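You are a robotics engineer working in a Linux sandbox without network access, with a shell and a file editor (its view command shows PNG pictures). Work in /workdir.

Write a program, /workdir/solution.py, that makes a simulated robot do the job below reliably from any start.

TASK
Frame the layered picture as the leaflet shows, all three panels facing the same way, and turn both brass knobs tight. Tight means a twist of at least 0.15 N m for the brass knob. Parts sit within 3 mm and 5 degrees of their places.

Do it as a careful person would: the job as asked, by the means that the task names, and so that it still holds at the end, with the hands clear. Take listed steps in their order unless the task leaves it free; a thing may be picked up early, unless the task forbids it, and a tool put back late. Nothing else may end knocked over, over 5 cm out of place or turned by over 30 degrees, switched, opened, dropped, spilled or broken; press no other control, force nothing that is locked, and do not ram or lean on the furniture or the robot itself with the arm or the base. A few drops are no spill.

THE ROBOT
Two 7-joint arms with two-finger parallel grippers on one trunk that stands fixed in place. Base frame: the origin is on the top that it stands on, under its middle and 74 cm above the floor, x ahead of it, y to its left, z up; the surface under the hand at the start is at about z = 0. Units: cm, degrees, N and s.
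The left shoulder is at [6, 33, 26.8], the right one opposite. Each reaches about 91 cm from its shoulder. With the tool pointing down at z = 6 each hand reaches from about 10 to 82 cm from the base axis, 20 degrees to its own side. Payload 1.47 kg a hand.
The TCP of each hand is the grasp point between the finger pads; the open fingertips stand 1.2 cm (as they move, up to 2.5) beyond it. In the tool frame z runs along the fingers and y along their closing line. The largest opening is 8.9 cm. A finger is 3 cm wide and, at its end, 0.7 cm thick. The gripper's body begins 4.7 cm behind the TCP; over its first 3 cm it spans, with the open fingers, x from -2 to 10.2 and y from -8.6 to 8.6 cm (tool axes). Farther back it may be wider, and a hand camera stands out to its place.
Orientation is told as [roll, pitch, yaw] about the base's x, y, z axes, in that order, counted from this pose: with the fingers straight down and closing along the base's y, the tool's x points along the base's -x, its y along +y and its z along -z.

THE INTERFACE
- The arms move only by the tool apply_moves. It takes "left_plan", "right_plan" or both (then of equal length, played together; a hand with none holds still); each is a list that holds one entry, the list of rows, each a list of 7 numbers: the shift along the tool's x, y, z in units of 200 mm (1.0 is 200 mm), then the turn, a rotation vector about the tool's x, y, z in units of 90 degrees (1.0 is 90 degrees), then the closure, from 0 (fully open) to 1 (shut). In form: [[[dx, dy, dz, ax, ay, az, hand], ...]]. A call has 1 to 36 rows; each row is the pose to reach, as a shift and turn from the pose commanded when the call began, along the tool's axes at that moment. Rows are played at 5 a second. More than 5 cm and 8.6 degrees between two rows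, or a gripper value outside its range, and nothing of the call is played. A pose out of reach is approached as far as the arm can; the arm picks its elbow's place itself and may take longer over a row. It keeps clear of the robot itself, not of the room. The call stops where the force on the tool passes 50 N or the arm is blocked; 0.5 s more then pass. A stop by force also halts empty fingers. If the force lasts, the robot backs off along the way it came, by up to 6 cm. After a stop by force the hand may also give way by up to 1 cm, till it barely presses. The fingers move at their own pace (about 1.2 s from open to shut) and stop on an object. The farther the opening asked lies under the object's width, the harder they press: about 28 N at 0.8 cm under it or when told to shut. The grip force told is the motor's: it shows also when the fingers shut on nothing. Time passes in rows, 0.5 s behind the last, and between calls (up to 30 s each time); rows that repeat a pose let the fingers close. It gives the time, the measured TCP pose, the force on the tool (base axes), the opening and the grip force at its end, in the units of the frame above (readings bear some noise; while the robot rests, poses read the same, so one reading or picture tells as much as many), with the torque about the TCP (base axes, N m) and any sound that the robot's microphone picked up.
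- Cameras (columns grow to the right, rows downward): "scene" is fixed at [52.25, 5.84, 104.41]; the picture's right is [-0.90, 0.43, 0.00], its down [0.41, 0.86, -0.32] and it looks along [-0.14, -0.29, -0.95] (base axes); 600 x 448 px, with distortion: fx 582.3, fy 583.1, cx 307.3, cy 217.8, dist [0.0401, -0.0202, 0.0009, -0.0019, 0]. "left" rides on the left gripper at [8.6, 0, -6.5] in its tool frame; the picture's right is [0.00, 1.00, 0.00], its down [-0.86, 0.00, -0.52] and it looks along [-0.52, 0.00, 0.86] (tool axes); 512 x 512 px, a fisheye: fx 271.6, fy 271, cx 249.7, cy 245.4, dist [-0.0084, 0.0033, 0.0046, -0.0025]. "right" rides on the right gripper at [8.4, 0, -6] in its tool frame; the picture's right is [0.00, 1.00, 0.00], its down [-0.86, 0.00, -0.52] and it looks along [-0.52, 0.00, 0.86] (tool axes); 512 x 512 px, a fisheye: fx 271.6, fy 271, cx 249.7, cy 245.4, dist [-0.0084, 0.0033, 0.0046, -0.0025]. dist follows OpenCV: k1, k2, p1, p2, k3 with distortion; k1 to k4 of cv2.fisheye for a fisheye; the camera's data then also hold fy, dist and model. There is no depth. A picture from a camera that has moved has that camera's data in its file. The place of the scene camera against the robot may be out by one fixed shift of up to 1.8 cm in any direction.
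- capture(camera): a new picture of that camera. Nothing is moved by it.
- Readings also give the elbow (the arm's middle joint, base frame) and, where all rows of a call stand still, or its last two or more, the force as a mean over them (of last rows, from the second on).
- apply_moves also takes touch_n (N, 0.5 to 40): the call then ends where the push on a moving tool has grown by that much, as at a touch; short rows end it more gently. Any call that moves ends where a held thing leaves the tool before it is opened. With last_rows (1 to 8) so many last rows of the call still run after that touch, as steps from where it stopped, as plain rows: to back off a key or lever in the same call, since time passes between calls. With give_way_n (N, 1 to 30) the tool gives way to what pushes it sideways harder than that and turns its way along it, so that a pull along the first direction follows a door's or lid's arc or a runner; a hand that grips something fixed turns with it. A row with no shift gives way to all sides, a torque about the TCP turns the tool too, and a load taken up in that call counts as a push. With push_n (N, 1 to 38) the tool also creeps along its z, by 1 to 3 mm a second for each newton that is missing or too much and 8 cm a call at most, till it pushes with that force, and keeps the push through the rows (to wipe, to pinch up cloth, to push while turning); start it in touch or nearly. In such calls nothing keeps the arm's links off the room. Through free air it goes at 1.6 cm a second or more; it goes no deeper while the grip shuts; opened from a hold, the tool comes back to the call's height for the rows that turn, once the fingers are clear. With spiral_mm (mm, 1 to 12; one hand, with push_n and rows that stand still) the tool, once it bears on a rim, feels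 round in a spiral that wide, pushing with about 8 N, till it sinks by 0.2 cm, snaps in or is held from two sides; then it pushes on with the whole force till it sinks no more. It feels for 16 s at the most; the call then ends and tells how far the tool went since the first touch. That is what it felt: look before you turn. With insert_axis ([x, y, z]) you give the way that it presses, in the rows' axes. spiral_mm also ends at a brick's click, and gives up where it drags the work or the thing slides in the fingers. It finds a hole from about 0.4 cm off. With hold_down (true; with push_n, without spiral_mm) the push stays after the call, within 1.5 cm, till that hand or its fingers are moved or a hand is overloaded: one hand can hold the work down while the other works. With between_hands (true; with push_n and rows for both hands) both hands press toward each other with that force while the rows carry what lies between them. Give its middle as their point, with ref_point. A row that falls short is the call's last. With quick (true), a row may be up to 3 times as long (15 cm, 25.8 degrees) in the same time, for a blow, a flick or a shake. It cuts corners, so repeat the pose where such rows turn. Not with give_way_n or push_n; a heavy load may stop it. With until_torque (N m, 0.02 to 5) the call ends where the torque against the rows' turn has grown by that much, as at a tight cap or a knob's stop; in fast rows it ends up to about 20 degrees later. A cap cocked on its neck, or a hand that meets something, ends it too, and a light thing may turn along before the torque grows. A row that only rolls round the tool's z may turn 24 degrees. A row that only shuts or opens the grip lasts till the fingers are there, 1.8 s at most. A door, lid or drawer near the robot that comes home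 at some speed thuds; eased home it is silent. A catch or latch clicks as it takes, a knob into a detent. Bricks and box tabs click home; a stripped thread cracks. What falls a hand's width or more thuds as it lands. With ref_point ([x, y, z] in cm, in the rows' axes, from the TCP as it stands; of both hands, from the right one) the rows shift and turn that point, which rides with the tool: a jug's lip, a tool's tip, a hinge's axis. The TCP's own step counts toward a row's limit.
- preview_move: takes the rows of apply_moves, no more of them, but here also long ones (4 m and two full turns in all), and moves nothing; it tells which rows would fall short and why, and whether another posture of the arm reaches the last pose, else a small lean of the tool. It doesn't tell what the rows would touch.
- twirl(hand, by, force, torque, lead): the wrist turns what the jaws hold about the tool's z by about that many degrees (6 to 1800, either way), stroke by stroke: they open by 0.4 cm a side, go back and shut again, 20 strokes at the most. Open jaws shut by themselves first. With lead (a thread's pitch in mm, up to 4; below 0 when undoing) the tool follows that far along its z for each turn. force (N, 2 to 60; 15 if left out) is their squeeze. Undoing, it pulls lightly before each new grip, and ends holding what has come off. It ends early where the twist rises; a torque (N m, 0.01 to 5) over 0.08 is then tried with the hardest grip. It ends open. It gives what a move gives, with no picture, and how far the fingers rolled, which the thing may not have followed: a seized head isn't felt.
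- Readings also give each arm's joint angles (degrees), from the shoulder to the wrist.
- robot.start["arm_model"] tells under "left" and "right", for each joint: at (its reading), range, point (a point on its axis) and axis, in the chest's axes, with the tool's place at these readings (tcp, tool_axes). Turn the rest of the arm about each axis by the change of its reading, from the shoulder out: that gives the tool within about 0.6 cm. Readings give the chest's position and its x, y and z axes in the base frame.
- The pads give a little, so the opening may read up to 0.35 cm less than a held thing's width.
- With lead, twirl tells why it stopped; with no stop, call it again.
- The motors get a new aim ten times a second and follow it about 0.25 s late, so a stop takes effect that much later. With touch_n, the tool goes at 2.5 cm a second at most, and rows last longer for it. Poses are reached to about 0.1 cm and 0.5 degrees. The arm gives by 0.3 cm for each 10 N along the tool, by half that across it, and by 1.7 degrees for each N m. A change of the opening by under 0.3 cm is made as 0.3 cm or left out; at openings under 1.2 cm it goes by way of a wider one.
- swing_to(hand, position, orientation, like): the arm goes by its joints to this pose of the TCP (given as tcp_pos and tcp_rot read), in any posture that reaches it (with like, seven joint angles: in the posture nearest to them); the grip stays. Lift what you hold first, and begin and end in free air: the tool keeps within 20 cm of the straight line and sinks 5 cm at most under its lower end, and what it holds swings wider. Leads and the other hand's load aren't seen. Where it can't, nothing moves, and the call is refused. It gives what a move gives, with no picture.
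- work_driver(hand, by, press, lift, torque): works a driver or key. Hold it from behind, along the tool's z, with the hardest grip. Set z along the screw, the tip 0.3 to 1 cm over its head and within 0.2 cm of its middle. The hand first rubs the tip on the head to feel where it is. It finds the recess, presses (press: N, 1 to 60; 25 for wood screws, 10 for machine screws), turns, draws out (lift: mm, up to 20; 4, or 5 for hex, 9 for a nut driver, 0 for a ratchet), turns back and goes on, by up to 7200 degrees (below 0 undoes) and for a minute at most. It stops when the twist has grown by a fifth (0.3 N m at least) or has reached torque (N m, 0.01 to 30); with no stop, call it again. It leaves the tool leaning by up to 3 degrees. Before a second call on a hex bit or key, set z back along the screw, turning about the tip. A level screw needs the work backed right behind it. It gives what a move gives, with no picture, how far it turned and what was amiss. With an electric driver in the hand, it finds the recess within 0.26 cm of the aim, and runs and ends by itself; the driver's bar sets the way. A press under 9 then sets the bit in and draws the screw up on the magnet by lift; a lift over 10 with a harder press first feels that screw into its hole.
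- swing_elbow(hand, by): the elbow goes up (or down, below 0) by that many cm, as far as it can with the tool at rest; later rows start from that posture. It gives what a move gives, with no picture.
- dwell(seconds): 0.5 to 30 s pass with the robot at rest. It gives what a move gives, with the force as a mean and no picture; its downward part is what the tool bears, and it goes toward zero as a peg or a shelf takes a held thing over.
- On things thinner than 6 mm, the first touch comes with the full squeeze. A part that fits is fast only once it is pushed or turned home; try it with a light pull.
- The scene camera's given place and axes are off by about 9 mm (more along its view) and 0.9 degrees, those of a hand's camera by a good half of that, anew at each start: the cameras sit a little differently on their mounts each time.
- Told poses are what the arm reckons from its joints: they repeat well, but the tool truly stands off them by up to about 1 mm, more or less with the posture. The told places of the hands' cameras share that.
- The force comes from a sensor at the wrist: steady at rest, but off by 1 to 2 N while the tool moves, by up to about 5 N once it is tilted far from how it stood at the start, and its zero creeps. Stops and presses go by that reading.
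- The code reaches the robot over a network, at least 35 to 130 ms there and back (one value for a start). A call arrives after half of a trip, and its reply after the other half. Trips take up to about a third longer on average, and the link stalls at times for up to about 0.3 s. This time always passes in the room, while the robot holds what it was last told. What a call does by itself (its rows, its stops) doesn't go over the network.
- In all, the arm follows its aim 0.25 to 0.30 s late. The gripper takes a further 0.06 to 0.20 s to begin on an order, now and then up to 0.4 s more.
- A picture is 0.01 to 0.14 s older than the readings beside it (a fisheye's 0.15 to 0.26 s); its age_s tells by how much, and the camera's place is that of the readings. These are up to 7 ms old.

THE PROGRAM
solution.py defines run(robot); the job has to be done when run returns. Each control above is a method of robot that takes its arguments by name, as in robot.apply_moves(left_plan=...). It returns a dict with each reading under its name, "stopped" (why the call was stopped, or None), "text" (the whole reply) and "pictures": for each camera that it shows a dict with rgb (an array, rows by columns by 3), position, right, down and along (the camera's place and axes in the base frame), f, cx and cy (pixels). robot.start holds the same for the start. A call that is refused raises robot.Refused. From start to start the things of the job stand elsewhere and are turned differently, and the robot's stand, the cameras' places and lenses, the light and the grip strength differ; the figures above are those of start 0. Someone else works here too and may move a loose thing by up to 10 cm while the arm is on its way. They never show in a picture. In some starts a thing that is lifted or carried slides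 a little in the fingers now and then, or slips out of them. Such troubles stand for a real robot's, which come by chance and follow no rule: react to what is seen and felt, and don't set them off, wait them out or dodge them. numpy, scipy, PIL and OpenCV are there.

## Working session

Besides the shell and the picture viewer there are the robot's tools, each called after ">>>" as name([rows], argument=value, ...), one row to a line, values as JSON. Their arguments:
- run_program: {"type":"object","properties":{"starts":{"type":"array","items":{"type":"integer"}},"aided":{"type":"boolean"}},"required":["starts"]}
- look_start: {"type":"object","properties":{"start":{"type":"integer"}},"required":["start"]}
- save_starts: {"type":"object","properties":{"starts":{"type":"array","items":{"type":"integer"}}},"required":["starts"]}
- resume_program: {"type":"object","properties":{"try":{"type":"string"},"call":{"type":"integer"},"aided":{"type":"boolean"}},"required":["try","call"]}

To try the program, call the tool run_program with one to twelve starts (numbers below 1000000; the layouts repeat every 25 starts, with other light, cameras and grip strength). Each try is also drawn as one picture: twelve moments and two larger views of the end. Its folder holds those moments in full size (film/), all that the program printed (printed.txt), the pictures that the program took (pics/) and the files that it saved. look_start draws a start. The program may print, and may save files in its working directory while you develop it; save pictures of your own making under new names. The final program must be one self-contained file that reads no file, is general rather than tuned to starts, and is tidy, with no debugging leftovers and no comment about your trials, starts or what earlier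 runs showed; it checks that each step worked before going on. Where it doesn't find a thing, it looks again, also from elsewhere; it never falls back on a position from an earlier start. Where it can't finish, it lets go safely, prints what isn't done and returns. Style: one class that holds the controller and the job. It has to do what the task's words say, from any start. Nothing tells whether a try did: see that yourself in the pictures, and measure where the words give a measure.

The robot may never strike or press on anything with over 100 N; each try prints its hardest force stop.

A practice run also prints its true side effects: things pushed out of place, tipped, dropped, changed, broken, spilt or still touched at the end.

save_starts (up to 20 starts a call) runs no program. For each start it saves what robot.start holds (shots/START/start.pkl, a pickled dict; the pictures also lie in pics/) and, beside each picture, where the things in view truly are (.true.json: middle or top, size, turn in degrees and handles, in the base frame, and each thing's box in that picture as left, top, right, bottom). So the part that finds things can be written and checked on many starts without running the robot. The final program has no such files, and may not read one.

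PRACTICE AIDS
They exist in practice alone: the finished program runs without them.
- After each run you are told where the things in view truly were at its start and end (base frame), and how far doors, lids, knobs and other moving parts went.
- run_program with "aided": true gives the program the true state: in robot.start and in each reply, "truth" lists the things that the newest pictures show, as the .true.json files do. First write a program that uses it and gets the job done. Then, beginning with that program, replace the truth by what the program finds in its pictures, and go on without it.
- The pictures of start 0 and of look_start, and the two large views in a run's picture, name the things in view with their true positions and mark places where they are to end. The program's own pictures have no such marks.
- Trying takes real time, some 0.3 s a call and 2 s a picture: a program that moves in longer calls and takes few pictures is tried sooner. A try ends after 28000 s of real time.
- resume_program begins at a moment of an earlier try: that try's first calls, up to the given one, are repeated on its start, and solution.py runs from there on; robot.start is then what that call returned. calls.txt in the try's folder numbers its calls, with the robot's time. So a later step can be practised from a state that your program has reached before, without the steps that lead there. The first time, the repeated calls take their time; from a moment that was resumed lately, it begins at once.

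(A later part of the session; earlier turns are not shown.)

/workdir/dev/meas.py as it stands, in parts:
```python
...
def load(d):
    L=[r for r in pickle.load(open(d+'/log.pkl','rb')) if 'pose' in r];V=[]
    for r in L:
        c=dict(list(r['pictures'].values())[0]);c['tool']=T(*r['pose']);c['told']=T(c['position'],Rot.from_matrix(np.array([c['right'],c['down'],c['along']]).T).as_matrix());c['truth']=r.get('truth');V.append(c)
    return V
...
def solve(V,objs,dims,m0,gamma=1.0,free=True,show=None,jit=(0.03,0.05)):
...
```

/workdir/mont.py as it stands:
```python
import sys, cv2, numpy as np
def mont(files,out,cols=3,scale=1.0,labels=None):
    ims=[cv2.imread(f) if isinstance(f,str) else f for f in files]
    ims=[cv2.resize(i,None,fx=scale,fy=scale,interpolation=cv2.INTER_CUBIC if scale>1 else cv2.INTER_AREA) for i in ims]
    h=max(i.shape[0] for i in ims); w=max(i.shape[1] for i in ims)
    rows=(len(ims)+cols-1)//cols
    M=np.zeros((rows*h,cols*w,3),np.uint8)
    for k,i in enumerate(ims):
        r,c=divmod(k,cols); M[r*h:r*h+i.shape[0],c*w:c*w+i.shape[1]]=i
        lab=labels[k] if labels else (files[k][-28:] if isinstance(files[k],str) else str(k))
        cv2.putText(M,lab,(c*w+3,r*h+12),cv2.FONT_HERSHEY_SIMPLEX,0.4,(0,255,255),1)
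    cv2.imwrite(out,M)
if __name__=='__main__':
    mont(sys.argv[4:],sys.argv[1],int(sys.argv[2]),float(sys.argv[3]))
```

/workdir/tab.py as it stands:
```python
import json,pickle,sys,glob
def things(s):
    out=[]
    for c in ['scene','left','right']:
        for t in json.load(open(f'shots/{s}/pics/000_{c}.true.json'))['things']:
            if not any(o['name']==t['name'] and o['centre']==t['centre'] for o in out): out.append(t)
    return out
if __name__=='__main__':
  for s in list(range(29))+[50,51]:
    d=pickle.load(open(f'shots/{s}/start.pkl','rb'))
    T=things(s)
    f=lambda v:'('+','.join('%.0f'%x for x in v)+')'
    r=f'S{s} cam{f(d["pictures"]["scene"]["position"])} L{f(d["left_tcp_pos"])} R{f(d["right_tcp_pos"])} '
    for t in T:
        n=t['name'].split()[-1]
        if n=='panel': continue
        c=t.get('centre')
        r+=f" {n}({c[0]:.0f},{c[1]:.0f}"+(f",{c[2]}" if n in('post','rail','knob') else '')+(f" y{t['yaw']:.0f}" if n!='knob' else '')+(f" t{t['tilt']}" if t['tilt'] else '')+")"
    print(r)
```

```bash
mkdir -p /workdir/src; cd /workdir/src; cat > 1_base.py <<'E'
"""Frames the layered picture: two posts, three panels, the rail and two brass knobs.

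Lengths are in cm, angles in degrees, and poses are 4 x 4 matrices in the base frame.
"""
import itertools
from types import SimpleNamespace as Record

import cv2
import numpy as np
from scipy.spatial.transform import Rotation

X, Y, Z = np.eye(3)


# ---------------------------------------------------------------- geometry

def unit(v):
    return v / np.maximum(np.linalg.norm(v, axis=-1, keepdims=True), 1e-9)


def shift(x=0.0, y=0.0, z=0.0):
    pose = np.eye(4)
    pose[:3, 3] = x, y, z
    return pose


def turn(axis, degrees):
    """The turn about the axis 'x', 'y' or 'z'; an array of angles gives an array of poses."""
    angle = np.radians(degrees)
    i, j = {'x': (1, 2), 'y': (2, 0), 'z': (0, 1)}[axis]
    pose = np.tile(np.eye(4), np.shape(angle) + (1, 1))
    pose[..., i, i] = pose[..., j, j] = np.cos(angle)
    pose[..., j, i] = np.sin(angle)
    pose[..., i, j] = -np.sin(angle)
    return pose


def make_pose(position, axes):
    pose = shift(*position)
    pose[:3, :3] = axes
    return pose


def pose_along(position, z_axis, x_hint):
    """The pose with the given z axis whose x axis is as near to the hint as can be."""
    z_axis = unit(z_axis)
    y_axis = unit(np.cross(z_axis, x_hint + np.array([1e-5, 2e-5, 3e-5])))
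    return make_pose(position, np.column_stack([np.cross(y_axis, z_axis), y_axis, z_axis]))


def flat_pose(x, y, z, yaw):
    return shift(x, y, z) @ turn('z', yaw)


def inverse(pose):
    return np.linalg.inv(pose)


def place(pose, points):
    return np.asarray(points, float) @ pose[:3, :3].T + pose[:3, 3]


def twist(step):
    """The pose for a shift and a rotation vector."""
    return make_pose(step[:3], Rotation.from_rotvec(step[3:], degrees=True).as_matrix())


def step_between(a, b):
    """The shift and rotation vector, in the axes of pose a, that lead to pose b."""
    change = inverse(a) @ b
    return np.r_[change[:3, 3], Rotation.from_matrix(change[:3, :3]).as_rotvec(degrees=True)]


def apart(a, b):
    """The distance and the angle between two poses."""
    step = step_between(a, b)
    return np.linalg.norm(step[:3]), np.linalg.norm(step[3:])


def angle_between(a, b):
    return np.degrees(np.arccos(np.clip(np.sum(unit(a) * unit(b), axis=-1), -1, 1)))


def ramp(value, zero, one):
    return np.clip((value - zero) / (one - zero), 0, 1)


def boxes(*ranges):
    """Boxes as rows of centre (3), axes (9) and half sizes (3), from their x, y and z ranges."""
    ranges = np.array(ranges, float).reshape(-1, 3, 2)
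    axes = np.tile(np.eye(3).ravel(), (len(ranges), 1))
    return np.hstack([ranges.mean(2), axes, np.ptp(ranges, axis=2) / 2])


def unpack(solid):
    return solid[..., :3], solid[..., 3:12].reshape(solid.shape[:-1] + (3, 3)), solid[..., 12:]


def place_boxes(pose, solid):
    """The boxes moved by a pose, or by each of an array of poses."""
    centre, axes, half = unpack(solid)
    centre = centre @ np.swapaxes(pose[..., :3, :3], -1, -2) + pose[..., None, :3, 3]
    axes = (pose[..., None, :3, :3] @ axes).reshape(centre.shape[:-1] + (9,))
    return np.concatenate([centre, axes, np.broadcast_to(half, centre.shape)], -1)


def grown(solid, by):
    return solid + np.r_[np.zeros(12), np.full(3, by)]


def corners(solid):
    centre, axes, half = unpack(solid)
    signs = np.array(list(itertools.product((-1, 1), repeat=3)))
    return centre[..., None, :] + (signs * half[..., None, :]) @ np.swapaxes(axes, -1, -2)


def lowest(solid):
    centre, axes, half = unpack(solid)
    return (centre[..., 2] - np.sum(np.abs(axes[..., 2, :]) * half, -1)).min(-1)


def clearance(moving, fixed, enough=4.0):
    """The least gap, up to `enough`, between each set of moving boxes and the fixed boxes."""
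    gaps = np.full(len(moving), float(enough))
    centre, _, half = unpack(moving)
    radius = np.linalg.norm(half, axis=-1)
    for middle, frame, size in zip(*unpack(fixed)):
        local = (centre - middle) @ frame
        outside = np.linalg.norm(np.maximum(np.abs(local) - size, 0), axis=-1)
        near = np.nonzero((outside - radius < gaps[:, None]) & (gaps[:, None] > -1))
        if not len(near[0]):
            continue
        _, axes, extent = unpack(moving[near])
        axes = frame.T @ axes
        own = np.swapaxes(axes, 1, 2)
        crossed = unit(np.cross(np.eye(3)[None, :, None], own[:, None]).reshape(-1, 9, 3) + 1e-7)
        tests = np.concatenate([np.broadcast_to(np.eye(3), own.shape), own, crossed], 1)
        gap = (np.abs(tests @ local[near][:, :, None]) - np.abs(tests @ axes) @ extent[:, :, None])
        np.minimum.at(gaps, near[0], (gap[..., 0] - np.abs(tests) @ size).max(1))
    return gaps


def hidden(points, eye, solid):
    """Which of the points lie behind or inside one of the boxes, as seen from the eye."""
    centre, _, half = unpack(solid)
    middle = points.mean(0)
    sight = eye - middle
    share = np.clip((centre - middle) @ sight / (sight @ sight), 0, 1)
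    aside = np.linalg.norm(centre - middle - share[:, None] * sight, axis=1)
    spread = np.linalg.norm(points - middle, axis=1).max()
    centre, axes, half = unpack(solid[aside < np.linalg.norm(half, axis=1) + spread * (1 - share)])
    start = (points - centre[:, None]) @ axes
    ray = (eye - points) @ axes + 1e-9
    first, second = (-half[:, None] - start) / ray, (half[:, None] - start) / ray
    enter, leave = np.minimum(first, second).max(2), np.maximum(first, second).min(2)
    return ((enter < leave) & (leave > 0) & (leave < 1)).any(0)


# ---------------------------------------------------------------- the robot's build

HANDS = ('right', 'left')
OTHER = {'right': 'left', 'left': 'right'}
SHOULDER = {'right': np.array([6.0, -33.0, 26.8]), 'left': np.array([6.0, 33.0, 26.8])}
SENSE = {'right': np.ones(7), 'left': np.array([-1.0, 1, -1, 1, -1, 1, -1])}
JOINT_LOW = np.array([-175.0, -116, -175, -3, -175, -95, -175])
JOINT_HIGH = np.array([175.0, 118, 175, 181, 175, 178, 175])
UPPER_ARM = np.array([5.25, 0, 29.3])
FOREARM = np.array([-7.75, 0, 34.25])
WRIST_TO_TCP = np.array([-7.6, 0, 24.68])
TOOL_DOWN = turn('y', 180)
FULL_OPENING = 8.9
TRUNK = np.vstack([boxes(-4.6, 4.6, -2.2, 2.2, 0, 7.5), boxes(-2.2, 2.2, -4.6, 4.6, 0, 4.2),
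                   boxes(-3.6, 3.6, -3.6, 3.6, 0, 6), boxes(-9.8, 7.7, -3.1, 3.1, 7.2, 11),
                   place_boxes(shift(0, 0, 10) @ turn('y', -14), boxes(-2.5, 2.5, -2, 2, 0, 90))])


def fingertip(opening):
    """How far the fingertips stand beyond the TCP."""
    return np.sqrt(30.25 - (opening / 2 - 0.9) ** 2) - 2.99


def gripper_boxes(opening):
    """The gripper in the tool frame: two pads, two fingers, four links, the body, the camera."""
    tip, side = fingertip(opening), opening / 2
    limbs = [(1.5, side, side + 0.7, tip - 4.2, tip), (1.3, side + 0.1, side + 1.35, tip - 5.4, tip - 1.1),
             (1.0, side + 0.3, side + 3.2, tip - 7.2, tip - 4.7),
             (0.9, side + 2.5, 5.55 + 0.66 * side, tip - 9.2, tip - 6.0)]
    fingers = [(-x, x, s * y0, s * y1, z0, z1) for x, y0, y1, z0, z1 in limbs for s in (1, -1)]
    return boxes(*fingers, (-2.4, 2.4, -5.3, 5.3, -8.5, -4.7), (-3.7, 3.7, -5, 5, -19, -8.5),
                 (-5.8, -3, -1.8, 1.8, -12.2, -8.2), (3, 8, -0.6, 0.6, -12.6, -8.8),
                 (7.4, 10.8, -1.6, 1.6, -9.8, -6.0))


def link_poses(hand, joints):
    """The poses of the upper arm, the forearm, the wrist and the tool for arrays of joint angles."""
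    q = np.moveaxis(np.asarray(joints, float) * SENSE[hand], -1, 0)
    upper = shift(*SHOULDER[hand]) @ turn('z', q[0]) @ turn('y', q[1]) @ turn('z', q[2])
    fore = upper @ shift(*UPPER_ARM) @ turn('y', q[3])
    wrist = fore @ shift(*FOREARM) @ turn('z', q[4]) @ turn('y', q[5])
    return upper, fore, wrist, wrist @ shift(*WRIST_TO_TCP) @ turn('z', 180)


def arm_boxes(hand, joints):
    """The moving links: upper arm (two boxes), forearm (two) and wrist (two)."""
    upper, fore, wrist, _ = link_poses(hand, joints)
    return np.concatenate([
        place_boxes(upper, boxes((-4.8, 4.8, -7, 7, 4, 20), (-3, 9.5, -7, 7, 20, 34))),
        place_boxes(fore, boxes((-11.5, 3, -8, 8, -4, 15), (-11.7, -3.8, -5, 5, 15, 37))),
        place_boxes(wrist, boxes((-4, 4, -6, 6, -4, 4), (-11.6, -3.6, -4, 4, -4.5, 6)))], -2)


def column_boxes(hand):
    """The arm's foot, column and shoulder."""
    column = [place_boxes(turn('z', yaw), boxes(-4.5, 4.5, -1.9, 1.9, 0, 21)) for yaw in (0, 45, 90, 135)]
    rest = boxes((-5.5, 5.5, -5.5, 5.5, 0, 1), (-9, 0, -2.5, 2.5, 0, 7), (-5.5, 5.5, -5.5, 5.5, 20, 32))
    return place_boxes(shift(*SHOULDER[hand][:2]), np.vstack(column + [rest]))


def all_postures(hand, tools, step):
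    """Inverse kinematics over a sweep of the last joint: the tool's index and the joint angles."""
    roll = np.arange(-168, 168.1, step)
    wrist = tools[:, None, :3, :3] @ turn('z', 180 - roll)[:, :3, :3]
    reach = tools[:, None, :3, 3] - SHOULDER[hand] - wrist @ WRIST_TO_TCP
    upper, fore = np.linalg.norm(UPPER_ARM), np.linalg.norm(FOREARM)
    bend = (np.sum(reach ** 2, -1) - upper ** 2 - fore ** 2) / (2 * upper * fore)
    index, which = np.nonzero(np.abs(bend) < 0.97)
    wrist, reach, roll = wrist[index, which], unit(reach[index, which]), roll[which]
    elbow = np.degrees(np.arccos(bend[index, which])) + angle_between(UPPER_ARM, FOREARM)
    bent = turn('y', elbow)[:, :3, :3]
    local = unit(UPPER_ARM + bent @ FOREARM)
    a, b = np.sum(reach * wrist[:, :, 2], 1), -np.sum(reach * wrist[:, :, 0], 1)
    cosine = np.sum(local * bent[:, :, 2], 1) / np.hypot(a, b)
    keep = np.repeat(np.nonzero(np.abs(cosine) < 1)[0], 2)
    index, wrist, reach, bent, local = (v[keep] for v in (index, wrist, reach, bent, local))
    pitch = np.arctan2(b, a)[keep] + np.resize([1, -1], len(keep)) * np.arccos(cosine[keep])
    along = np.cos(pitch)[:, None] * wrist[:, :, 2] - np.sin(pitch)[:, None] * wrist[:, :, 0]

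    def frame(u, v):
        normal = unit(np.cross(u, v))
        return np.stack([u, normal, np.cross(u, normal)], 2)

    arm = frame(reach, along) @ np.swapaxes(frame(local, bent[:, :, 2]), 1, 2)
    rest = np.swapaxes(arm @ bent, 1, 2) @ wrist
    lean = np.where(arm[:, 2, 0] < 0, 1, -1)
    joints = np.degrees(np.column_stack([
        np.arctan2(lean * arm[:, 1, 2], lean * arm[:, 0, 2]), lean * np.arccos(np.clip(arm[:, 2, 2], -1, 1)),
        np.arctan2(lean * arm[:, 2, 1], -lean * arm[:, 2, 0]), np.radians(elbow[keep]),
        np.arctan2(-rest[:, 0, 1], rest[:, 1, 1]), pitch, np.radians(roll[keep])]))
    joints = (joints * SENSE[hand] + 180) % 360 - 180
    inside = np.all((joints > JOINT_LOW + 5) & (joints < JOINT_HIGH - 5), 1)
    return index[inside], joints[inside]


# ---------------------------------------------------------------- the things' shapes

# What tells a surface from its surroundings: weights of the logarithms of red, green and blue.
NONE, ANY, BLACK, PALE, BRASS, GREEN, BLUE, PINK = range(8)
CONTRAST = np.array([[0, 0, 0], [0, 0, 0], [-0.3, -0.5, -0.2], [0.7, 0, 0.5], [0.7, 0.1, -0.8],
                     [-0.4, 0.5, -0.5], [-0.7, 0, 0.7], [0.7, -1.4, 0.7]])

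PLINTH_TOP = 2.8
SOCKET = 9.7
POST_HEIGHT = 12.5
STUD_TOP = 15.1
TENON = 1.5
GROOVE_PITCH = 1.4
RAIL_HEIGHT = 1.6
PANEL_HALF = 9.05
RACK_FLOOR = 1.0
RACK_PITCH = 5.25
KNOB_BASE = -1.2
KNOB_PROFILE = np.array([(1.12, -1.2), (1.28, -1.02), (1.28, 0.0), (1.08, 0.36), (0.96, 0.62),
                         (0.76, 0.9), (0.52, 1.08), (0.27, 1.19), (0, 1.23)])


def panel_top(name, x):
    """The height of a panel's upper edge along its length."""
    mean, swing, crest, wave = {'meadow': (4.9, 0.5, 0, 9.05), 'hills': (7.5, 1.3, -4.3, 13.6),
                                'sky': (12.4, 0, 0, 1)}[name]
    return mean + swing * np.cos(2 * np.pi * (x - crest) / wave)


def edge(a, b, first, second, outline, crease, spacing=0.8, weight=1.0):
    """Samples of the edge between two faces: point, direction, the faces' normals, the contrast
    where it is an outline, the contrast where both faces are seen, and the length it stands for."""
    a, b = np.array(a, float), np.array(b, float)
    length = np.linalg.norm(b - a)
    count = max(1, round(length / spacing))
    points = a + ((np.arange(count) + 0.5) / count)[:, None] * (b - a)
    rest = np.r_[unit(b - a), first, second, outline, crease, weight * length / count]
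    return np.hstack([points, np.tile(rest, (count, 1))])


def box_edges(ranges, outline, crease, spacing=0.8, skip=None, top=None):
    """The edges of a box, but for those round the face with the normal `skip`."""
    centre, _, half = unpack(boxes(ranges)[0])
    rows = []
    for (i, j), s, t in itertools.product(((2, 0), (2, 1), (0, 1)), (1, -1), (1, -1)):
        first, second, along = s * np.eye(3)[i], t * np.eye(3)[j], np.eye(3)[3 - i - j] * half
        if skip is None or max(first @ skip, second @ skip) < 0.5:
            middle = centre + (first + second) * half
            rows.append(edge(middle - along, middle + along, first, second, outline,
                             top if top and first[2] > 0 else crease, min(spacing, along.sum() / 2)))
    return np.vstack(rows)


def hole_edges(rim, normal, contrast, spacing=0.4, weight=2.0):
    """The edges of a hole whose rim runs anticlockwise about the normal."""
    rim = np.array(rim, float)
    return np.vstack([edge(a, b, normal, np.cross(normal, unit(b - a)), contrast, contrast, spacing, weight)
                      for a, b in zip(rim, np.roll(rim, -1, 0))])


def circle(x, z, radius, count=10):
    angles = np.arange(count) * 2 * np.pi / count
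    radius = radius / np.cos(np.pi / count)
    return np.column_stack([x + radius * np.cos(angles), radius * np.sin(angles), np.full(count, z)])


def plinth_shape():
    body = (-12.5, 12.5, -4.25, 4.25, 0, PLINTH_TOP)
    rim = np.array([(0.635, 1.535, 0), (-0.635, 1.535, 0), (-0.635, -1.535, 0), (0.635, -1.535, 0)])
    sockets = [hole_edges(rim + (x, 0, PLINTH_TOP), Z, PALE) for x in (SOCKET, -SOCKET)]
    return Record(solid=boxes(body), edges=np.vstack([box_edges(body, PALE, NONE, 1, -Z, PALE)] + sockets))


def post_shape():
    tenon = (-0.6, 0.6, -1.5, 1.5, -TENON, 0)
    walls = [-2.3, -1.75, -1.05, -0.35, 0.35, 1.05, 1.75, 2.3]
    rows = [box_edges((-0.8, 1.2, -2.3, 2.3, 0, POST_HEIGHT), BLACK, NONE, skip=X),
            box_edges(tenon, ANY, NONE, skip=Z)]
    for k, y in enumerate(walls):
        side, outer = (Y if k % 2 else -Y), k in (0, 7)
        rows.append(edge((1.2, y, 0), (1.2, y, POST_HEIGHT), X, side, BLACK, NONE) if outer else
                    edge((1.2, y, 0), (1.2, y, POST_HEIGHT), X, side, NONE, ANY, 1.5, 0.4))
        for z, end in ((0, -Z), (POST_HEIGHT, Z)) if k < 7 else ():
            x = 0.6 if k % 2 else 1.2
            rows.append(edge((x, y, z), (x, walls[k + 1], z), end, X, BLACK, NONE))
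    ribs = [(0.5, 1.2, walls[k], walls[k + 1], 0, POST_HEIGHT) for k in (0, 2, 4, 6)]
    return Record(edges=np.vstack(rows), solid=boxes(
        (-0.8, 0.6, -2.3, 2.3, 0, POST_HEIGHT), tenon, (-0.2, 0.2, -0.2, 0.2, POST_HEIGHT, STUD_TOP), *ribs))


def rail_shape():
    body = (-11.3, 11.3, -2.3, 2.3, -RAIL_HEIGHT / 2, RAIL_HEIGHT / 2)
    holes = [hole_edges(circle(x, s * RAIL_HEIGHT / 2, 0.4)[::s], s * Z, PALE)
             for x in (SOCKET, -SOCKET) for s in (1, -1)]
    return Record(solid=boxes(body), edges=np.vstack([box_edges(body, BLACK, NONE, 1)] + holes))


def panel_shape(name, paint):
    """A panel stands on its origin, with the painted face toward -y."""
    xs = np.linspace(-PANEL_HALF, PANEL_HALF, 25)
    rim = [(-PANEL_HALF, 0)] + list(zip(xs, panel_top(name, xs))) + [(PANEL_HALF, 0), (-PANEL_HALF, 0)]
    rows = []
    for (x0, z0), (x1, z1) in zip(rim, rim[1:]):
        out = unit(np.array([z0 - z1, 0, x1 - x0]))
        rows += [edge((x0, -0.2, z0), (x1, -0.2, z1), -Y, out, ANY, paint),
                 edge((x0, 0.2, z0), (x1, 0.2, z1), Y, out, ANY, NONE)]
    for x, end in ((PANEL_HALF, X), (-PANEL_HALF, -X)):
        for z, face in ((panel_top(name, x), Z), (0, -Z)):
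            rows.append(edge((x, -0.1, z), (x, 0.1, z), face, end, ANY, NONE, 0.07, 8))
    slices = [(a, b, -0.2, 0.2, 0, panel_top(name, np.linspace(a, b, 5)).min())
              for a, b in zip(xs[::3], xs[3::3])]
    return Record(solid=boxes(*slices), edges=np.vstack(rows))


def leaflet_shape():
    lean, sheet = shift(0, -9.6, 0) @ turn('x', -25), (-21, 21, 0, 0.2, 0, 29.2)
    rows = box_edges(sheet, PALE, NONE, 3)
    rows[:, :12] = (rows[:, :12].reshape(-1, 3) @ lean[:3, :3].T).reshape(-1, 12)
    rows[:, :3] += lean[:3, 3]
    prop = boxes((-19, 19, -9, 9.7, 0, 0.5), (-17, 17, -3, 9, 0, 12), (-17, 17, 1, 5, 12, 22))
    return Record(solid=np.vstack([place_boxes(lean, boxes(sheet)), prop]), edges=rows)


def stand_shape(base, block):
    return Record(solid=boxes(base, block), edges=np.vstack(
        [box_edges(base, BRASS, NONE, 2), box_edges(block, ANY, ANY, 3, skip=-Z)]))


def round_edges(kind, eye):
    """The outlines of the round shapes, which depend on where they are seen from."""
    if kind == 'post':
        side = unit(np.cross(Z, eye))
        far, top = np.cross(Z, side), STUD_TOP * Z
        return [edge(0.3 * s + (POST_HEIGHT + 0.2) * Z, 0.3 * s + top - 0.2 * Z, s - far, s + far,
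                     BRASS, NONE, 0.45, 2) for s in (side, -side)] + [
            edge(top + 0.24 * s - 0.05 * side, top + 0.24 * s + 0.05 * side, Z, s, BRASS, NONE, 1, 10)
            for s in (far, -far)]
    if kind != 'knob':
        return []
    frame = pose_along(np.zeros(3), eye, X)
    sight, out = frame[:3, 2], unit(place(frame, circle(0, 0, 1, 32)))
    normal = unit(out + sight * 1.25 / np.linalg.norm(eye))
    radial = unit(normal * (1, 1, 0))
    extent = np.column_stack([np.sum(normal * radial, 1), normal[:, 2]]) @ KNOB_PROFILE.T
    radius, height = KNOB_PROFILE[extent.argmax(1)].T
    outline = np.hstack([radial * radius[:, None] + Z * height[:, None], np.cross(sight, out),
                         normal + sight, normal - sight, np.tile([BRASS, NONE, 0.3], (len(out), 1))])
    return [outline] + ([hole_edges(circle(0, KNOB_BASE, 0.33)[::-1], -Z, ANY, weight=1)]
                        if sight[2] < -0.45 else [])


PANELS = ('meadow', 'hills', 'sky')
SHAPES = {
    'plinth': plinth_shape(), 'post': post_shape(), 'rail': rail_shape(), 'leaflet': leaflet_shape(),
    'meadow': panel_shape('meadow', GREEN), 'hills': panel_shape('hills', BLUE), 'sky': panel_shape('sky', PINK),
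    'knob': Record(solid=boxes((-1.15, 1.15, -1.15, 1.15, KNOB_BASE, 0.3), (-0.7, 0.7, -0.7, 0.7, 0, 1.15)),
                   edges=np.zeros((0, 15))),
    'board': stand_shape((-12.5, 12.5, -11, 11, 0, 0.8), (-7.5, 7.5, 4.25, 9.75, 0.8, 2.6)),
    'rack': stand_shape((-10.75, 10.75, -8, 8, 0, RACK_FLOOR), (-9.9, 9.9, -6.8, 6.8, RACK_FLOOR, 2.4)),
}


def new_thing(kind, pose):
    return Record(kind=kind, pose=pose, hand=None, hold=None, views=[], seat=None)


def solid_of(thing):
    return place_boxes(thing.pose, SHAPES[thing.kind].solid)


def middle_of(thing):
    points = corners(SHAPES[thing.kind].solid).reshape(-1, 3)
    return place(thing.pose, (points.min(0) + points.max(0)) / 2)


# ---------------------------------------------------------------- pictures

CELL = 0.5
GRID = np.stack(np.meshgrid(np.arange(-25, 105, CELL), np.arange(-105, 45, CELL)), -1).astype(np.float32)

# How far a fit may move a thing: three shifts and three turns, as standard deviations.
LOOSE = (1.0, 1.0, 0.6, 8.0, 8.0, 10.0)
FLAT = (1.5, 1.5, 0.01, 0.02, 0.02, 10.0)
FIXED = (0.003,) * 6


def project(lens, camera, points):
    """The pixels at which a fisheye camera at the given pose sees the points."""
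    local = (points - camera[:3, 3].astype(points.dtype)) @ camera[:3, :3].astype(points.dtype)
    aside = np.hypot(local[..., 0], local[..., 1]) + 1e-9
    angle = np.minimum(np.arctan2(aside, local[..., 2]), 1.4)
    k, square = [float(v) for v in lens['dist']], angle * angle
    scale = angle * (1 + square * (k[0] + square * (k[1] + square * (k[2] + square * k[3])))) / aside
    return np.stack([lens['cx'] + lens['f'] * scale * local[..., 0],
                     lens['cy'] + lens['fy'] * scale * local[..., 1]], -1)


def sample(image, pixels, how=cv2.INTER_LINEAR):
    """The image's values at a list or a table of pixels; 0 outside."""
    values = cv2.remap(image, np.array(pixels, np.float32, ndmin=3), None, how)
    return values[0] if pixels.ndim == 2 else values


def materials(rgb):
    """How much each pixel looks like each material, with the table top as the colour reference."""
    image = cv2.GaussianBlur(rgb.astype(np.float32), (0, 0), 0.8) + 4
    r, g, b = np.moveaxis(image, 2, 0)
    top = (g * g > 1.22 * r * b) & (g > b) & (g > r) & (r > 0.55 * g) & (b > 0.6 * g) & (g > 45)
    tone = np.log(image / (np.percentile(image[top], 65, axis=0) if top.sum() > 500 else (118, 145, 122)))
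    light, red, blue = tone[..., 1], tone[..., 0] - tone[..., 1], tone[..., 2] - tone[..., 1]
    table = ramp(np.hypot(red, blue), 0.13, 0.07) * ramp(light, -1.25, -0.95)
    floor = ramp(red, 0.33, 0.39) * ramp(np.abs(blue), 0.12, 0.08) * ramp(light, -1.2, -1.0)
    grey = ramp(blue, 0.08, 0.12) * ramp(red, 0.36, 0.3) * ramp(light, -0.15, -0.35)
    found = dict(
        table=table, floor=floor,
        black=np.maximum(grey, ramp(light, -0.8, -1.05) * (1 - table) * (1 - floor))
        * ramp(blue, 0.4, 0.3) * ramp(blue, -0.45, -0.3),
        pale=ramp(np.abs(red - 0.26), 0.11, 0.07) * ramp(np.abs(blue - 0.05), 0.12, 0.08) * ramp(light, -0.4, -0.2),
        wood=ramp(red, 0.27, 0.33) * ramp(blue, -0.08, -0.14) * ramp(blue, -0.48, -0.38) * ramp(light, -1.2, -1),
        brass=ramp(red, 0.15, 0.27) * ramp(red, 0.85, 0.75) * ramp(blue, -0.35, -0.45),
        meadow=ramp(red, 0.3, 0.2) * ramp(blue, -0.25, -0.4),
        hills=ramp(blue, 0.35, 0.5),
        sky=ramp(red, 0.42, 0.5) * ramp(blue, 0.06, 0.12))
    return {name: (255 * share).astype(np.uint8) for name, share in found.items()}


def patch_kernel(patches, yaw, cell):
    """A filter that sums the weighted means over rectangles (weight, x, y, length, width)."""
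    reach = int(max(np.hypot(abs(x) + a / 2, abs(y) + b / 2) for _, x, y, a, b in patches) / cell) + 1
    steps = np.arange(-reach, reach + 1) * cell
    local = np.stack(np.meshgrid(steps, steps), -1) @ turn('z', yaw)[:2, :2]
    kernel = np.zeros(local.shape[:2], np.float32)
    for weight, x, y, length, width in patches:
        inside = ramp((np.abs(local - (x, y)) - (length / 2, width / 2)).max(-1), cell / 2, -cell / 2)
        kernel += weight * inside / inside.sum()
    return kernel


def framed(length, width, rim=1.5, weight=0.6):
    """A rectangle that counts for a match, within a frame that counts against it."""
    x, y = (length + rim) / 2 + 0.5, (width + rim) / 2 + 0.5
    return [(1, 0, 0, length, width)] + [patch for s in (1, -1) for patch in (
        (-weight / 4, s * x, 0, rim, width), (-weight / 4, 0, s * y, length, rim))]


def best_matches(layers, yaws, count=1, thin=1, spacing=3.0):
    """The best places (score, x, y, yaw) for patterns of patches on plan maps."""
    grid = GRID[::thin, ::thin]
    scores = np.array([sum(cv2.filter2D(plan[::thin, ::thin], -1, patch_kernel(patches, yaw, CELL * thin),
                                        borderType=cv2.BORDER_CONSTANT) for plan, patches in layers)
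                       for yaw in yaws])
    best, which = scores.max(0), scores.argmax(0)
    found = []
    for _ in range(count):
        cell = np.unravel_index(best.argmax(), best.shape)
        found.append((float(best[cell]), *grid[cell].astype(float), yaws[which[cell]]))
        best[np.linalg.norm(grid - grid[cell], axis=-1) < spacing] = -1
    return found


E
cat > 3_vision.py <<'E'
    # ------------------------------------------------------------ seeing

    def snap(self, hand):
        """A picture from the hand's camera, taken once the arm has come to rest."""
        self.note(self.robot.dwell(seconds=0.5))
        picture = self.robot.capture(camera=hand)['pictures'][hand]
        return self.make_view(hand, picture)

    def make_view(self, hand, picture):
        gripper = place_boxes(self.tool(hand), grown(gripper_boxes(self.width(hand))[:10], 0.12))
        robot = np.vstack([gripper, grown(TRUNK, 0.5), column_boxes(hand), self.arm_solid(OTHER[hand]),
                           arm_boxes(hand, self.joints(hand))])
        rows, columns = np.indices(picture['rgb'].shape[:2])
        inside = np.hypot(columns - picture['cx'], rows - picture['cy']) < 1.05 * picture['f']
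        inside = cv2.erode(inside.astype(np.uint8), np.ones((9, 9)), borderValue=0)
        return Record(hand=hand, lens=picture, tool=self.tool(hand), robot=robot, inside=inside,
                      light=None, materials=None)

    def camera(self, view):
        return view.tool @ self.mount[view.hand]

    def nearest_views(self, views, point, count):
        """Those of the views that show the point best."""
        def cost(view):
            camera = self.camera(view)
            screens = np.vstack([view.robot] + [solid_of(t) for t in self.all_of('leaflet')])
            unseen = (not sample(view.inside, project(view.lens, camera, point[None]))[0]
                      or hidden(point[None], camera[:3, 3], screens)[0])
            return np.linalg.norm(camera[:3, 3] - point) + 1000 * unseen + 25 * (view.hand not in self.calibrated)
        return sorted(views, key=cost)[:count]

    def find_edges(self, thing, view, camera, reach, screens):
        """Looks for the thing's edges within `reach` pixels of where its pose puts them."""
        shape = SHAPES[thing.kind]
        eye = place(inverse(thing.pose), camera[:3, 3])
        rows = np.vstack([shape.edges] + round_edges(thing.kind, eye))
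        sight = unit(eye - rows[:, :3])
        first, second = np.sum(rows[:, 6:9] * sight, 1) > 0, np.sum(rows[:, 9:12] * sight, 1) > 0
        crease = first & second
        contrast = np.where(crease, rows[:, 13], rows[:, 12]).astype(int)
        inward = -rows[:, 9:12] - rows[:, 6:9] * ~crease[:, None]
        across = unit(np.cross(sight, rows[:, 3:6]))
        across *= np.where(np.sum(across * inward, 1) < 0, -1, 1)[:, None]
        points = place(thing.pose, rows[:, :3])
        across, along = across @ thing.pose[:3, :3].T, rows[:, 3:6] @ thing.pose[:3, :3].T
        pixel, ahead, inner = project(view.lens, camera, np.stack(
            [points, points + 0.01 * along, points + 0.01 * across]))
        seen = (first | second) & (contrast != NONE) & (sample(view.inside, pixel) > 0)
        if thing.kind != 'knob':
            screens = np.vstack([screens, grown(solid_of(thing), -0.03)])
        if seen.any():
            seen[seen] = ~hidden(points[seen], camera[:3, 3], np.vstack([screens, view.robot]))
        if not seen.any():
            return None
        pixel, contrast, tangent = pixel[seen], contrast[seen], (ahead - pixel)[seen] * 100
        weight = np.minimum(np.linalg.norm(tangent, axis=1), 16) * rows[seen, 14] / 10
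        tangent = unit(tangent)
        normal = tangent[:, ::-1] * (1, -1)
        scale = np.sum((inner[seen] - pixel) * normal, 1) * 100
        normal *= np.sign(scale)[:, None]

        if view.light is None:
            view.light = cv2.GaussianBlur((view.lens['rgb'] / np.float32(255)) ** np.float32(2.2), (0, 0), 0.7)
        steps = np.arange(-np.ceil(reach) - 2, np.ceil(reach) + 2.1, 0.5)
        line = pixel[:, None] + steps[:, None] * normal[:, None]
        profile = sum(sample(view.light, line + k * tangent[:, None], cv2.INTER_CUBIC) for k in (-1.5, 0, 1.5)) / 3
        slope = np.linalg.norm(profile[:, 4:-2] - profile[:, 2:-4], axis=2)
        tone = np.log(np.maximum(profile, 0) + 0.004) / 2.2
        jump, steps = tone[:, 7:-1] - tone[:, 1:-7], steps[4:-4]
        jump = np.where((contrast == ANY)[:, None], 0.7 * np.linalg.norm(jump, axis=2),
                        np.maximum(np.sum(jump * CONTRAST[contrast][:, None], 2), 0))
        before, here, after = slope[:, :-2], slope[:, 1:-1], slope[:, 2:]
        strength = jump ** 2 / (jump ** 2 + 0.12 ** 2) * ((here >= before) & (here > after))
        best = np.arange(len(pixel)), (strength * np.exp(-(steps / reach) ** 2)).argmax(1)
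        bend = np.minimum(before[best] - 2 * here[best] + after[best], -1e-9)
        offset = steps[best[1]] + np.clip(0.25 * (before[best] - after[best]) / bend, -0.25, 0.25)
        return Record(points=points[seen], gain=across[seen] * np.abs(scale)[:, None], offset=offset,
                      strength=strength[best], weight=weight)

    def fit(self, things, views, reaches=(8, 5, 3, 2, 1.5), slack=LOOSE, pivot=None, calibrate=(), instead=None):
        """Moves the things, and the mounts of the cameras to calibrate, till their edges lie on
        those in the views. Each view may be a little off as a whole, as the arm's readings are.

        Gives the share of the edges that were met, in all (match) and in each view (matches),
        their weight less that of the missing ones (evidence), and each tool's true pose (tools).
        """
        others = [solid_of(t) for t in self.things if not any(t is u for u in [instead, *things])]
        pivots = [shift(*middle_of(t)) if pivot is None else pivot for t in things]
        tools = [view.tool for view in views]
        trusted = self.calibrated | set(calibrate)
        spread = np.concatenate([slack] * len(things) + [(1, 1, 1, 0.7, 0.7, 0.7)] * len(calibrate) + [
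            np.repeat((0.035, 0.06) if view.hand in trusted else (0.4, 0.4), 3) for view in views])
        moved = np.zeros(len(spread))
        for reach in reaches:
            normal, right = np.diag(spread ** -2.0), -moved / spread ** 2
            met, total = np.zeros(len(views)), np.zeros(len(views))
            for (i, thing), (j, view) in itertools.product(enumerate(things), enumerate(views)):
                camera = tools[j] @ self.mount[view.hand]
                screens = np.vstack([boxes()] + others + [solid_of(t) for t in things if t is not thing])
                edges = self.find_edges(thing, view, camera, reach, grown(screens, -0.08))
                if edges is None:
                    continue
                blocks = {i: (pivots[i], 1)}
                if view.hand in calibrate:
                    blocks[len(things) + calibrate.index(view.hand)] = (camera, -1)
                if thing.hand != view.hand:
                    blocks[len(things) + len(calibrate) + j] = (tools[j], -1)
                columns = np.concatenate([6 * k + np.arange(6) for k in blocks])
                slopes = np.hstack([sign * part @ frame[:3, :3] for frame, sign in blocks.values() for part in (
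                    edges.gain, np.radians(np.cross(edges.points - frame[:3, 3], edges.gain)))])
                noise = max(0.4, reach / 2.5)
                weight = edges.weight * edges.strength / (noise ** 2 + edges.offset ** 2)
                normal[np.ix_(columns, columns)] += slopes.T @ (slopes * weight[:, None])
                right[columns] += slopes.T @ (weight * edges.offset)
                met[j] += np.sum(edges.weight * edges.strength * np.exp(-(edges.offset / 1.2) ** 2))
                total[j] += edges.weight.sum()
            change = np.linalg.solve(normal, right)
            moved += change
            steps = iter(change.reshape(-1, 6))
            for thing, frame in zip(things, pivots):
                thing.pose = frame @ twist(next(steps)) @ inverse(frame) @ thing.pose
            for hand in calibrate:
                self.mount[hand] = self.mount[hand] @ twist(next(steps))
            tools = [tool @ twist(next(steps)) for tool in tools]
        return Record(match=met.sum() / (total.sum() + 1), matches=met / (total + 0.5), seen=total,
                      evidence=met.sum() - 0.35 * total.sum(), tools=tools)

    def best_pose(self, kind, poses, views, reaches=(8, 5, 3, 2, 1.5), slack=LOOSE, instead=None):
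        """Fits a thing from each of the poses, and gives the one with most evidence and its fit."""
        trials = [new_thing(kind, pose) for pose in poses]
        fits = [self.fit([trial], views, reaches, slack, instead=instead) for trial in trials]
        best = int(np.argmax([fit.evidence for fit in fits]))
        return trials[best], fits[best]

    def plan_map(self, views, names, height, screens=()):
        """For each cell of the grid at this height, the share of the views that show these materials."""
        points = np.dstack([GRID, np.full(GRID.shape[:2], height, np.float32)])
        shown, total = np.zeros((2,) + GRID.shape[:2], np.float32)
        for view in views:
            camera, usable = self.camera(view), view.inside.copy()
            for box in corners(np.vstack([view.robot, *screens])):
                outline = project(view.lens, camera, ((box[:, None] + box) / 2).reshape(-1, 3))
                if sample(view.inside, outline).any():
                    cv2.fillConvexPoly(usable, cv2.convexHull(outline.astype(np.int32)), 0)
            pixels = project(view.lens, camera, points)
            weight = sample(usable, pixels) * (2500 / np.sum((points - np.float32(camera[:3, 3])) ** 2, -1)) ** 1.5
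            shown += weight * sample(self.material(view, names), pixels) / 255
            total += weight
        return shown / (total + 0.05)

    def material(self, view, names):
        if view.materials is None:
            view.materials = materials(view.lens['rgb'])
        return np.max([view.materials[name] for name in names], axis=0)

    def footprint(self, solid, margin):
        """The grid's cells that lie under the boxes."""
        mask = np.zeros(GRID.shape[:2], np.uint8)
        for box in corners(grown(solid, margin)):
            cells = np.round((box[:, :2] - GRID[0, 0]) / CELL).astype(np.int32)
            cv2.fillConvexPoly(mask, cv2.convexHull(cells), 1)
        return mask > 0

    def open_map(self, views, names, height, without=()):
        """A plan map that leaves out the leaflet's drawings and the known things of some kinds."""
        plan = self.plan_map(views, names, height, [grown(solid_of(t)[:2], 0.7) for t in self.all_of('leaflet')])
        for thing in self.all_of(*without):
            plan[self.footprint(solid_of(thing), 0.4)] *= 0.3
        return plan

    # ------------------------------------------------------------ finding the things

    def find_leaflet(self, views):
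        layers = []
        for height in (5, 13, 22):
            filled = ramp(self.plan_map(views, ['table', 'floor', 'wood'], height), 0.3, 0.1)
            filled *= ramp(self.plan_map(views, ['pale'], height), 0.15, 0.4)
            y = -9.6 + height * np.tan(np.radians(25))
            layers.append((filled, [(0.33, 0, y + 1, 40, 2), (-0.2, 0, y - 4, 40, 3),
                                    (-0.06, 25, y, 4, 2), (-0.06, -25, y, 4, 2)]))
        poses = [flat_pose(x, y, 0, yaw) for _, x, y, yaw in best_matches(layers, range(0, 360, 6), 3, 2, 6)]
        return self.accept(*self.best_pose('leaflet', poses, views, (20, 14, 10, 6, 4, 3, 2), FLAT), 0.25)

    def find_plinth(self, views):
        plan = self.open_map(views, ['pale'], PLINTH_TOP)
        return self.find_flat('plinth', views, best_matches([(plan, framed(25, 8.5))], range(0, 180, 6), 2, 2), 0.4)

    def find_rack(self, views):
        wooden = ['wood', *PANELS]
        layers = [(self.open_map(views, wooden, 1.5), framed(21.5, 16, 2, 1.0)),
                  (self.open_map(views, PANELS, 6), [(2, 0, 0, 20, 14)])]
        return self.find_flat('rack', views, best_matches(layers, range(0, 180, 6), 3, 2, 8), 0.25)

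    def find_board(self, views):
        plan = self.open_map(views, ['wood', 'brass'], 0.8, ['rack']) + 0.5 * self.open_map(views, ['black'], 2)
        (score, x, y, yaw), = best_matches([(plan, framed(25, 22, 2, 1.0))], range(0, 180, 6), 1, 2)
        return self.find_flat('board', views, [(score, x, y, yaw + k) for k in (0, 90, 180, 270)], 0.2)

    def find_flat(self, kind, views, matches, least):
        views = self.nearest_views(views, np.array([*matches[0][1:3], 2.0]), 5)
        poses = [flat_pose(x, y, 0, yaw) for _, x, y, yaw in matches]
        return self.accept(*self.best_pose(kind, poses, views, (12, 8, 5, 3, 2, 1.5), FLAT), least)

    def find_rail(self, views):
        plan = self.open_map(views, ['black'], 2, ['rack'])
        trials = []
        for score, x, y, yaw in best_matches([(plan, framed(22.6, 4.6))], range(0, 180, 4), 3):
            if score > 0.35:
                near = self.nearest_views(views, np.array([x, y, 2.0]), 5)
                trials.append(self.best_pose('rail', [flat_pose(x, y, z, yaw) for z in (1.2, 2.4)], near))
        return self.accept_best(trials, 0.45)

    def find_post(self, views):
        known, trials = ['rack', 'rail', 'post'], []
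        upright = np.min([self.open_map(views, ['black'], z, known) for z in (5, 9, 13)], axis=0)
        for score, x, y, _ in best_matches([(upright, [(1, 0, 0, 2.5, 2.5)])], [0], 2):
            if score > 0.5:
                poses = [flat_pose(x, y, 2.1, yaw) @ shift(-0.2) for yaw in range(0, 180, 30)]
                trials.append(self.best_pose('post', poses, self.nearest_views(views, np.array([x, y, 9]), 5)))
        plan = self.open_map(views, ['black'], 2.5, known)
        for score, x, y, yaw in best_matches([(plan, framed(12.5, 4.6))], range(0, 180, 6), 3):
            if score > 0.3:
                poses = [flat_pose(x, y, z, yaw + k) @ turn('y', -90) @ shift(-0.2, 0, -POST_HEIGHT / 2)
                         for k in (0, 180) for z in (1.5, 3.3)]
                trials.append(self.best_pose('post', poses, self.nearest_views(views, np.array([x, y, 3]), 5),
                                             (10, 7, 5, 3, 2, 1.5)))
        return self.accept_best(trials, 0.4)

    def find_knob(self, views):
        plan, trials = self.open_map(views, ['brass'], 1.8, ['rack', 'knob']), []
        for score, x, y, _ in best_matches([(plan, [(1, 0, 0, 2, 2)])], [0], 3):
            if score > 0.25:
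                poses = [pose_along((x, y, 1.7), axis, X) for axis in (Z, X, -X, Y, -Y)]
                trials.append(self.best_pose('knob', poses, self.nearest_views(views, np.array([x, y, 2]), 5),
                                             (5, 3, 2, 1.5)))
        return self.accept_best(trials, 0.35)

    def accept_best(self, trials, least):
        """Takes the best of the fitted things that is not one of those already known."""
        fresh = [(thing, fit) for thing, fit in trials if all(
            np.linalg.norm(middle_of(thing) - middle_of(t)) > 1.8 for t in self.all_of(thing.kind))]
        return self.accept(*max(fresh, key=lambda trial: trial[1].match), least) if fresh else None

    def accept(self, thing, fit, least):
        if fit.match < least:
            return None
        self.things.append(thing)
        return thing

E
cat > ../dev/off.py <<'E'
import sys,glob,pickle,time,os
sys.path.insert(0,'/workdir')
import numpy as np,cv2
from mont import mont
np.set_printoptions(precision=2,suppress=True,linewidth=170)
STUB='''
class PictureFramer:
    def __init__(self): self.things=[];self.calibrated=set();self.mount={}
    def all_of(self,*k): return [t for t in self.things if t.kind in k]
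    def tool(self,h): return make_pose(self.reading[h+'_tcp_pos'],Rotation.from_euler('xyz',self.reading[h+'_tcp_rot'],degrees=True).as_matrix())@TOOL_DOWN
    def width(self,h): return self.reading[h+'_grip_width']
    def joints(self,h): return np.array(self.reading[h+'_joint angles'])
    def arm_solid(self,h): return np.vstack([column_boxes(h),arm_boxes(h,self.joints(h)),place_boxes(self.tool(h),gripper_boxes(self.width(h)))])
'''
exec(compile(open('/workdir/src/1_base.py').read()+STUB+open('/workdir/src/3_vision.py').read(),'sol','exec'))
def overlay(F,view,things=None,scale=2,crop=None):
    im=cv2.resize((255*(view.lens['rgb'][:,:,::-1]/255.)**.7).astype(np.uint8),None,fx=scale,fy=scale,interpolation=cv2.INTER_CUBIC)
    cam=F.camera(view)
    for t in things or F.things:
        e=F.find_edges(t,view,cam,2,grown(np.vstack([boxes()]+[solid_of(u) for u in F.things if u is not t]),-.08))
        if e is None: continue
        for p,o,s in zip(project(view.lens,cam,e.points),e.offset,e.strength):
            cv2.circle(im,tuple(np.round((p+.5)*scale-.5).astype(int)),1,(0,255,0) if abs(o)<1 and s>.4 else (0,0,255),-1)
    return im[:400*scale]
def survey(d):
    F=PictureFramer();V=[]
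    for r in pickle.load(open(d+'/log.pkl','rb')):
        (h,c),=r['pictures'].items();F.reading=r['reading']
        if h not in F.mount: F.mount[h]=inverse(F.tool(h))@make_pose(c['position'],Rotation.from_matrix(np.column_stack([c['right'],c['down'],c['along']])).as_matrix())
        V.append(F.make_view(h,c))
    return F,V
E
cd ..; cat > t.py <<'E'
exec(open('dev/off.py').read())
from tab import things
acc=PictureFramer.accept
def accept(s,t,f,l): s.m=f.match; return acc(s,t,f,l)
PictureFramer.accept=accept
out=[]
for d in sorted(glob.glob('runs/008*'))[:int(sys.argv[1])]:
    F,V=survey(d);th=things(int(d[-3:])%25);s=d[-3:];t00=time.time()
    for k in ['leaflet','plinth','cal','rack','board','rail','post','post','knob','knob']:
        t0=time.time()
        if k=='cal':
            f=F.fit(F.all_of('plinth'),V,(10,6,4,3,2,1.5),FLAT,calibrate=HANDS);F.calibrated=set(HANDS);s+=f' cal {f.match:.2f} {F.mount["right"][:3,3]} {F.mount["left"][:3,3]}';continue
        F.m=0;t=getattr(F,'find_'+k)(V)
        if t is None: s+=f' {k} NONE {F.m:.2f}';continue
        e=min((np.linalg.norm(middle_of(t)-u['centre']) for u in th if u['name'].endswith(k)),default=-1)
        s+=f' |{k[:4]} {e:.2f} m{F.m:.2f}'
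    print(s,f'{time.time()-t00:.0f}s')
    out+=[overlay(F,V[i],scale=2) for i in (7,6)]
mont(out[:4],'v/a.png',2,.8)
E
python3 t.py 12
```

```text
101 |leaf 1.17 m0.51 |plin 0.36 m0.95 cal 0.94 [ 8.02 -0.17 -6.6 ] [ 8.92  0.42 -6.56] |rack 0.14 m0.43 |boar 0.05 m0.52 |rail 0.09 m0.87 |post 0.04 m0.79 |post 0.49 m0.55 |knob 0.09 m0.76 |knob 0.25 m0.71 7s
102 |leaf 1.64 m0.34 |plin 0.51 m0.94 cal 0.93 [ 8.55  0.51 -6.33] [ 8.85 -0.26 -7.26] |rack 96.29 m0.25 |boar -1.00 m0.52 |rail 0.15 m0.88 |post 0.13 m0.69 post NONE 0.28 |knob 0.17 m0.77 |knob 0.13 m0.76 6s
104 |leaf 0.91 m0.45 |plin 0.07 m0.95 cal 0.94 [ 8.44 -0.04 -7.13] [ 9.01 -0.06 -6.46] rack NONE 0.22 |boar 0.07 m0.52 |rail 0.01 m0.86 |post 0.13 m0.74 |post 0.09 m0.63 |knob 0.07 m0.71 |knob 0.05 m0.64 6s
106 |leaf 1.07 m0.49 |plin 0.38 m0.94 cal 0.94 [ 8.35 -0.39 -6.97] [ 8.27  0.37 -6.2 ] |rack 0.08 m0.46 |boar 0.09 m0.58 |rail 0.10 m0.89 |post 0.13 m0.56 |post 0.18 m0.55 |knob 0.44 m0.60 |knob 0.55 m0.55 6s
109 |leaf 0.51 m0.37 |plin 0.26 m0.93 cal 0.93 [ 8.54 -0.08 -7.09] [ 8.51 -0.61 -7.02] rack NONE 0.18 |boar 0.16 m0.52 |rail 0.06 m0.66 |post 0.18 m0.45 post NONE 0.26 |knob 0.07 m0.75 |knob 0.09 m0.73 6s
113 |leaf 0.73 m0.55 |plin 0.16 m0.94 cal 0.92 [ 8.65 -0.17 -6.49] [ 8.09  0.22 -6.74] |rack 0.12 m0.49 |boar 0.21 m0.60 |rail 0.17 m0.77 |post 0.31 m0.68 |post 0.43 m0.53 |knob 0.26 m0.75 |knob 0.55 m0.60 5s
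114 |leaf 1.22 m0.44 |plin 0.28 m0.95 cal 0.94 [ 8.93 -0.52 -6.23] [ 8.45  0.24 -6.75] |rack 94.79 m0.26 |boar 0.02 m0.49 |rail 0.07 m0.89 |post 0.16 m0.61 post NONE 0.33 |knob 0.13 m0.86 |knob 0.16 m0.85 5s
116 |leaf 1.24 m0.38 |plin 0.33 m0.93 cal 0.93 [ 8.44  0.09 -6.25] [ 7.93 -0.1  -6.44] |rack -1.00 m0.41 |boar 0.04 m0.56 |rail 0.06 m0.87 post NONE 0.28 post NONE 0.28 |knob 0.07 m0.65 |knob 0.39 m0.43 5s
118 |leaf 0.74 m0.42 |plin 0.43 m0.93 cal 0.92 [ 8.97  0.35 -6.84] [ 8.65  0.33 -6.07] rack NONE 0.19 |boar 0.06 m0.64 |rail 0.09 m0.86 |post 0.17 m0.79 |post 0.14 m0.76 |knob 0.09 m0.68 |knob 0.25 m0.57 7s
120 |leaf 0.55 m0.42 |plin 0.10 m0.95 cal 0.94 [ 8.8  -0.2  -6.57] [ 8.57  0.2  -6.7 ] rack NONE 0.17 |boar 0.08 m0.62 |rail 0.19 m0.91 |post 0.14 m0.68 |post 0.14 m0.55 |knob 0.14 m0.70 |knob 0.22 m0.45 8s
123 |leaf 0.53 m0.49 |plin 0.40 m0.82 cal 0.80 [ 8.88  0.6  -7.08] [ 8.55 -0.02 -6.26] rack NONE 0.18 |boar 0.14 m0.51 |rail 0.15 m0.83 |post 0.16 m0.76 |post 0.74 m0.67 |knob 0.19 m0.75 |knob 22.06 m0.58 5s
124 |leaf 3.87 m0.31 |plin 0.80 m0.93 cal 0.94 [ 7.55 -0.16 -5.72] [ 8.95  0.12 -7.1 ] |rack -1.00 m0.28 |boar -1.00 m0.56 |rail 0.09 m0.88 |post 0.12 m0.72 post NONE 0.27 |knob 0.13 m0.71 |knob 0.63 m0.52 6s
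```

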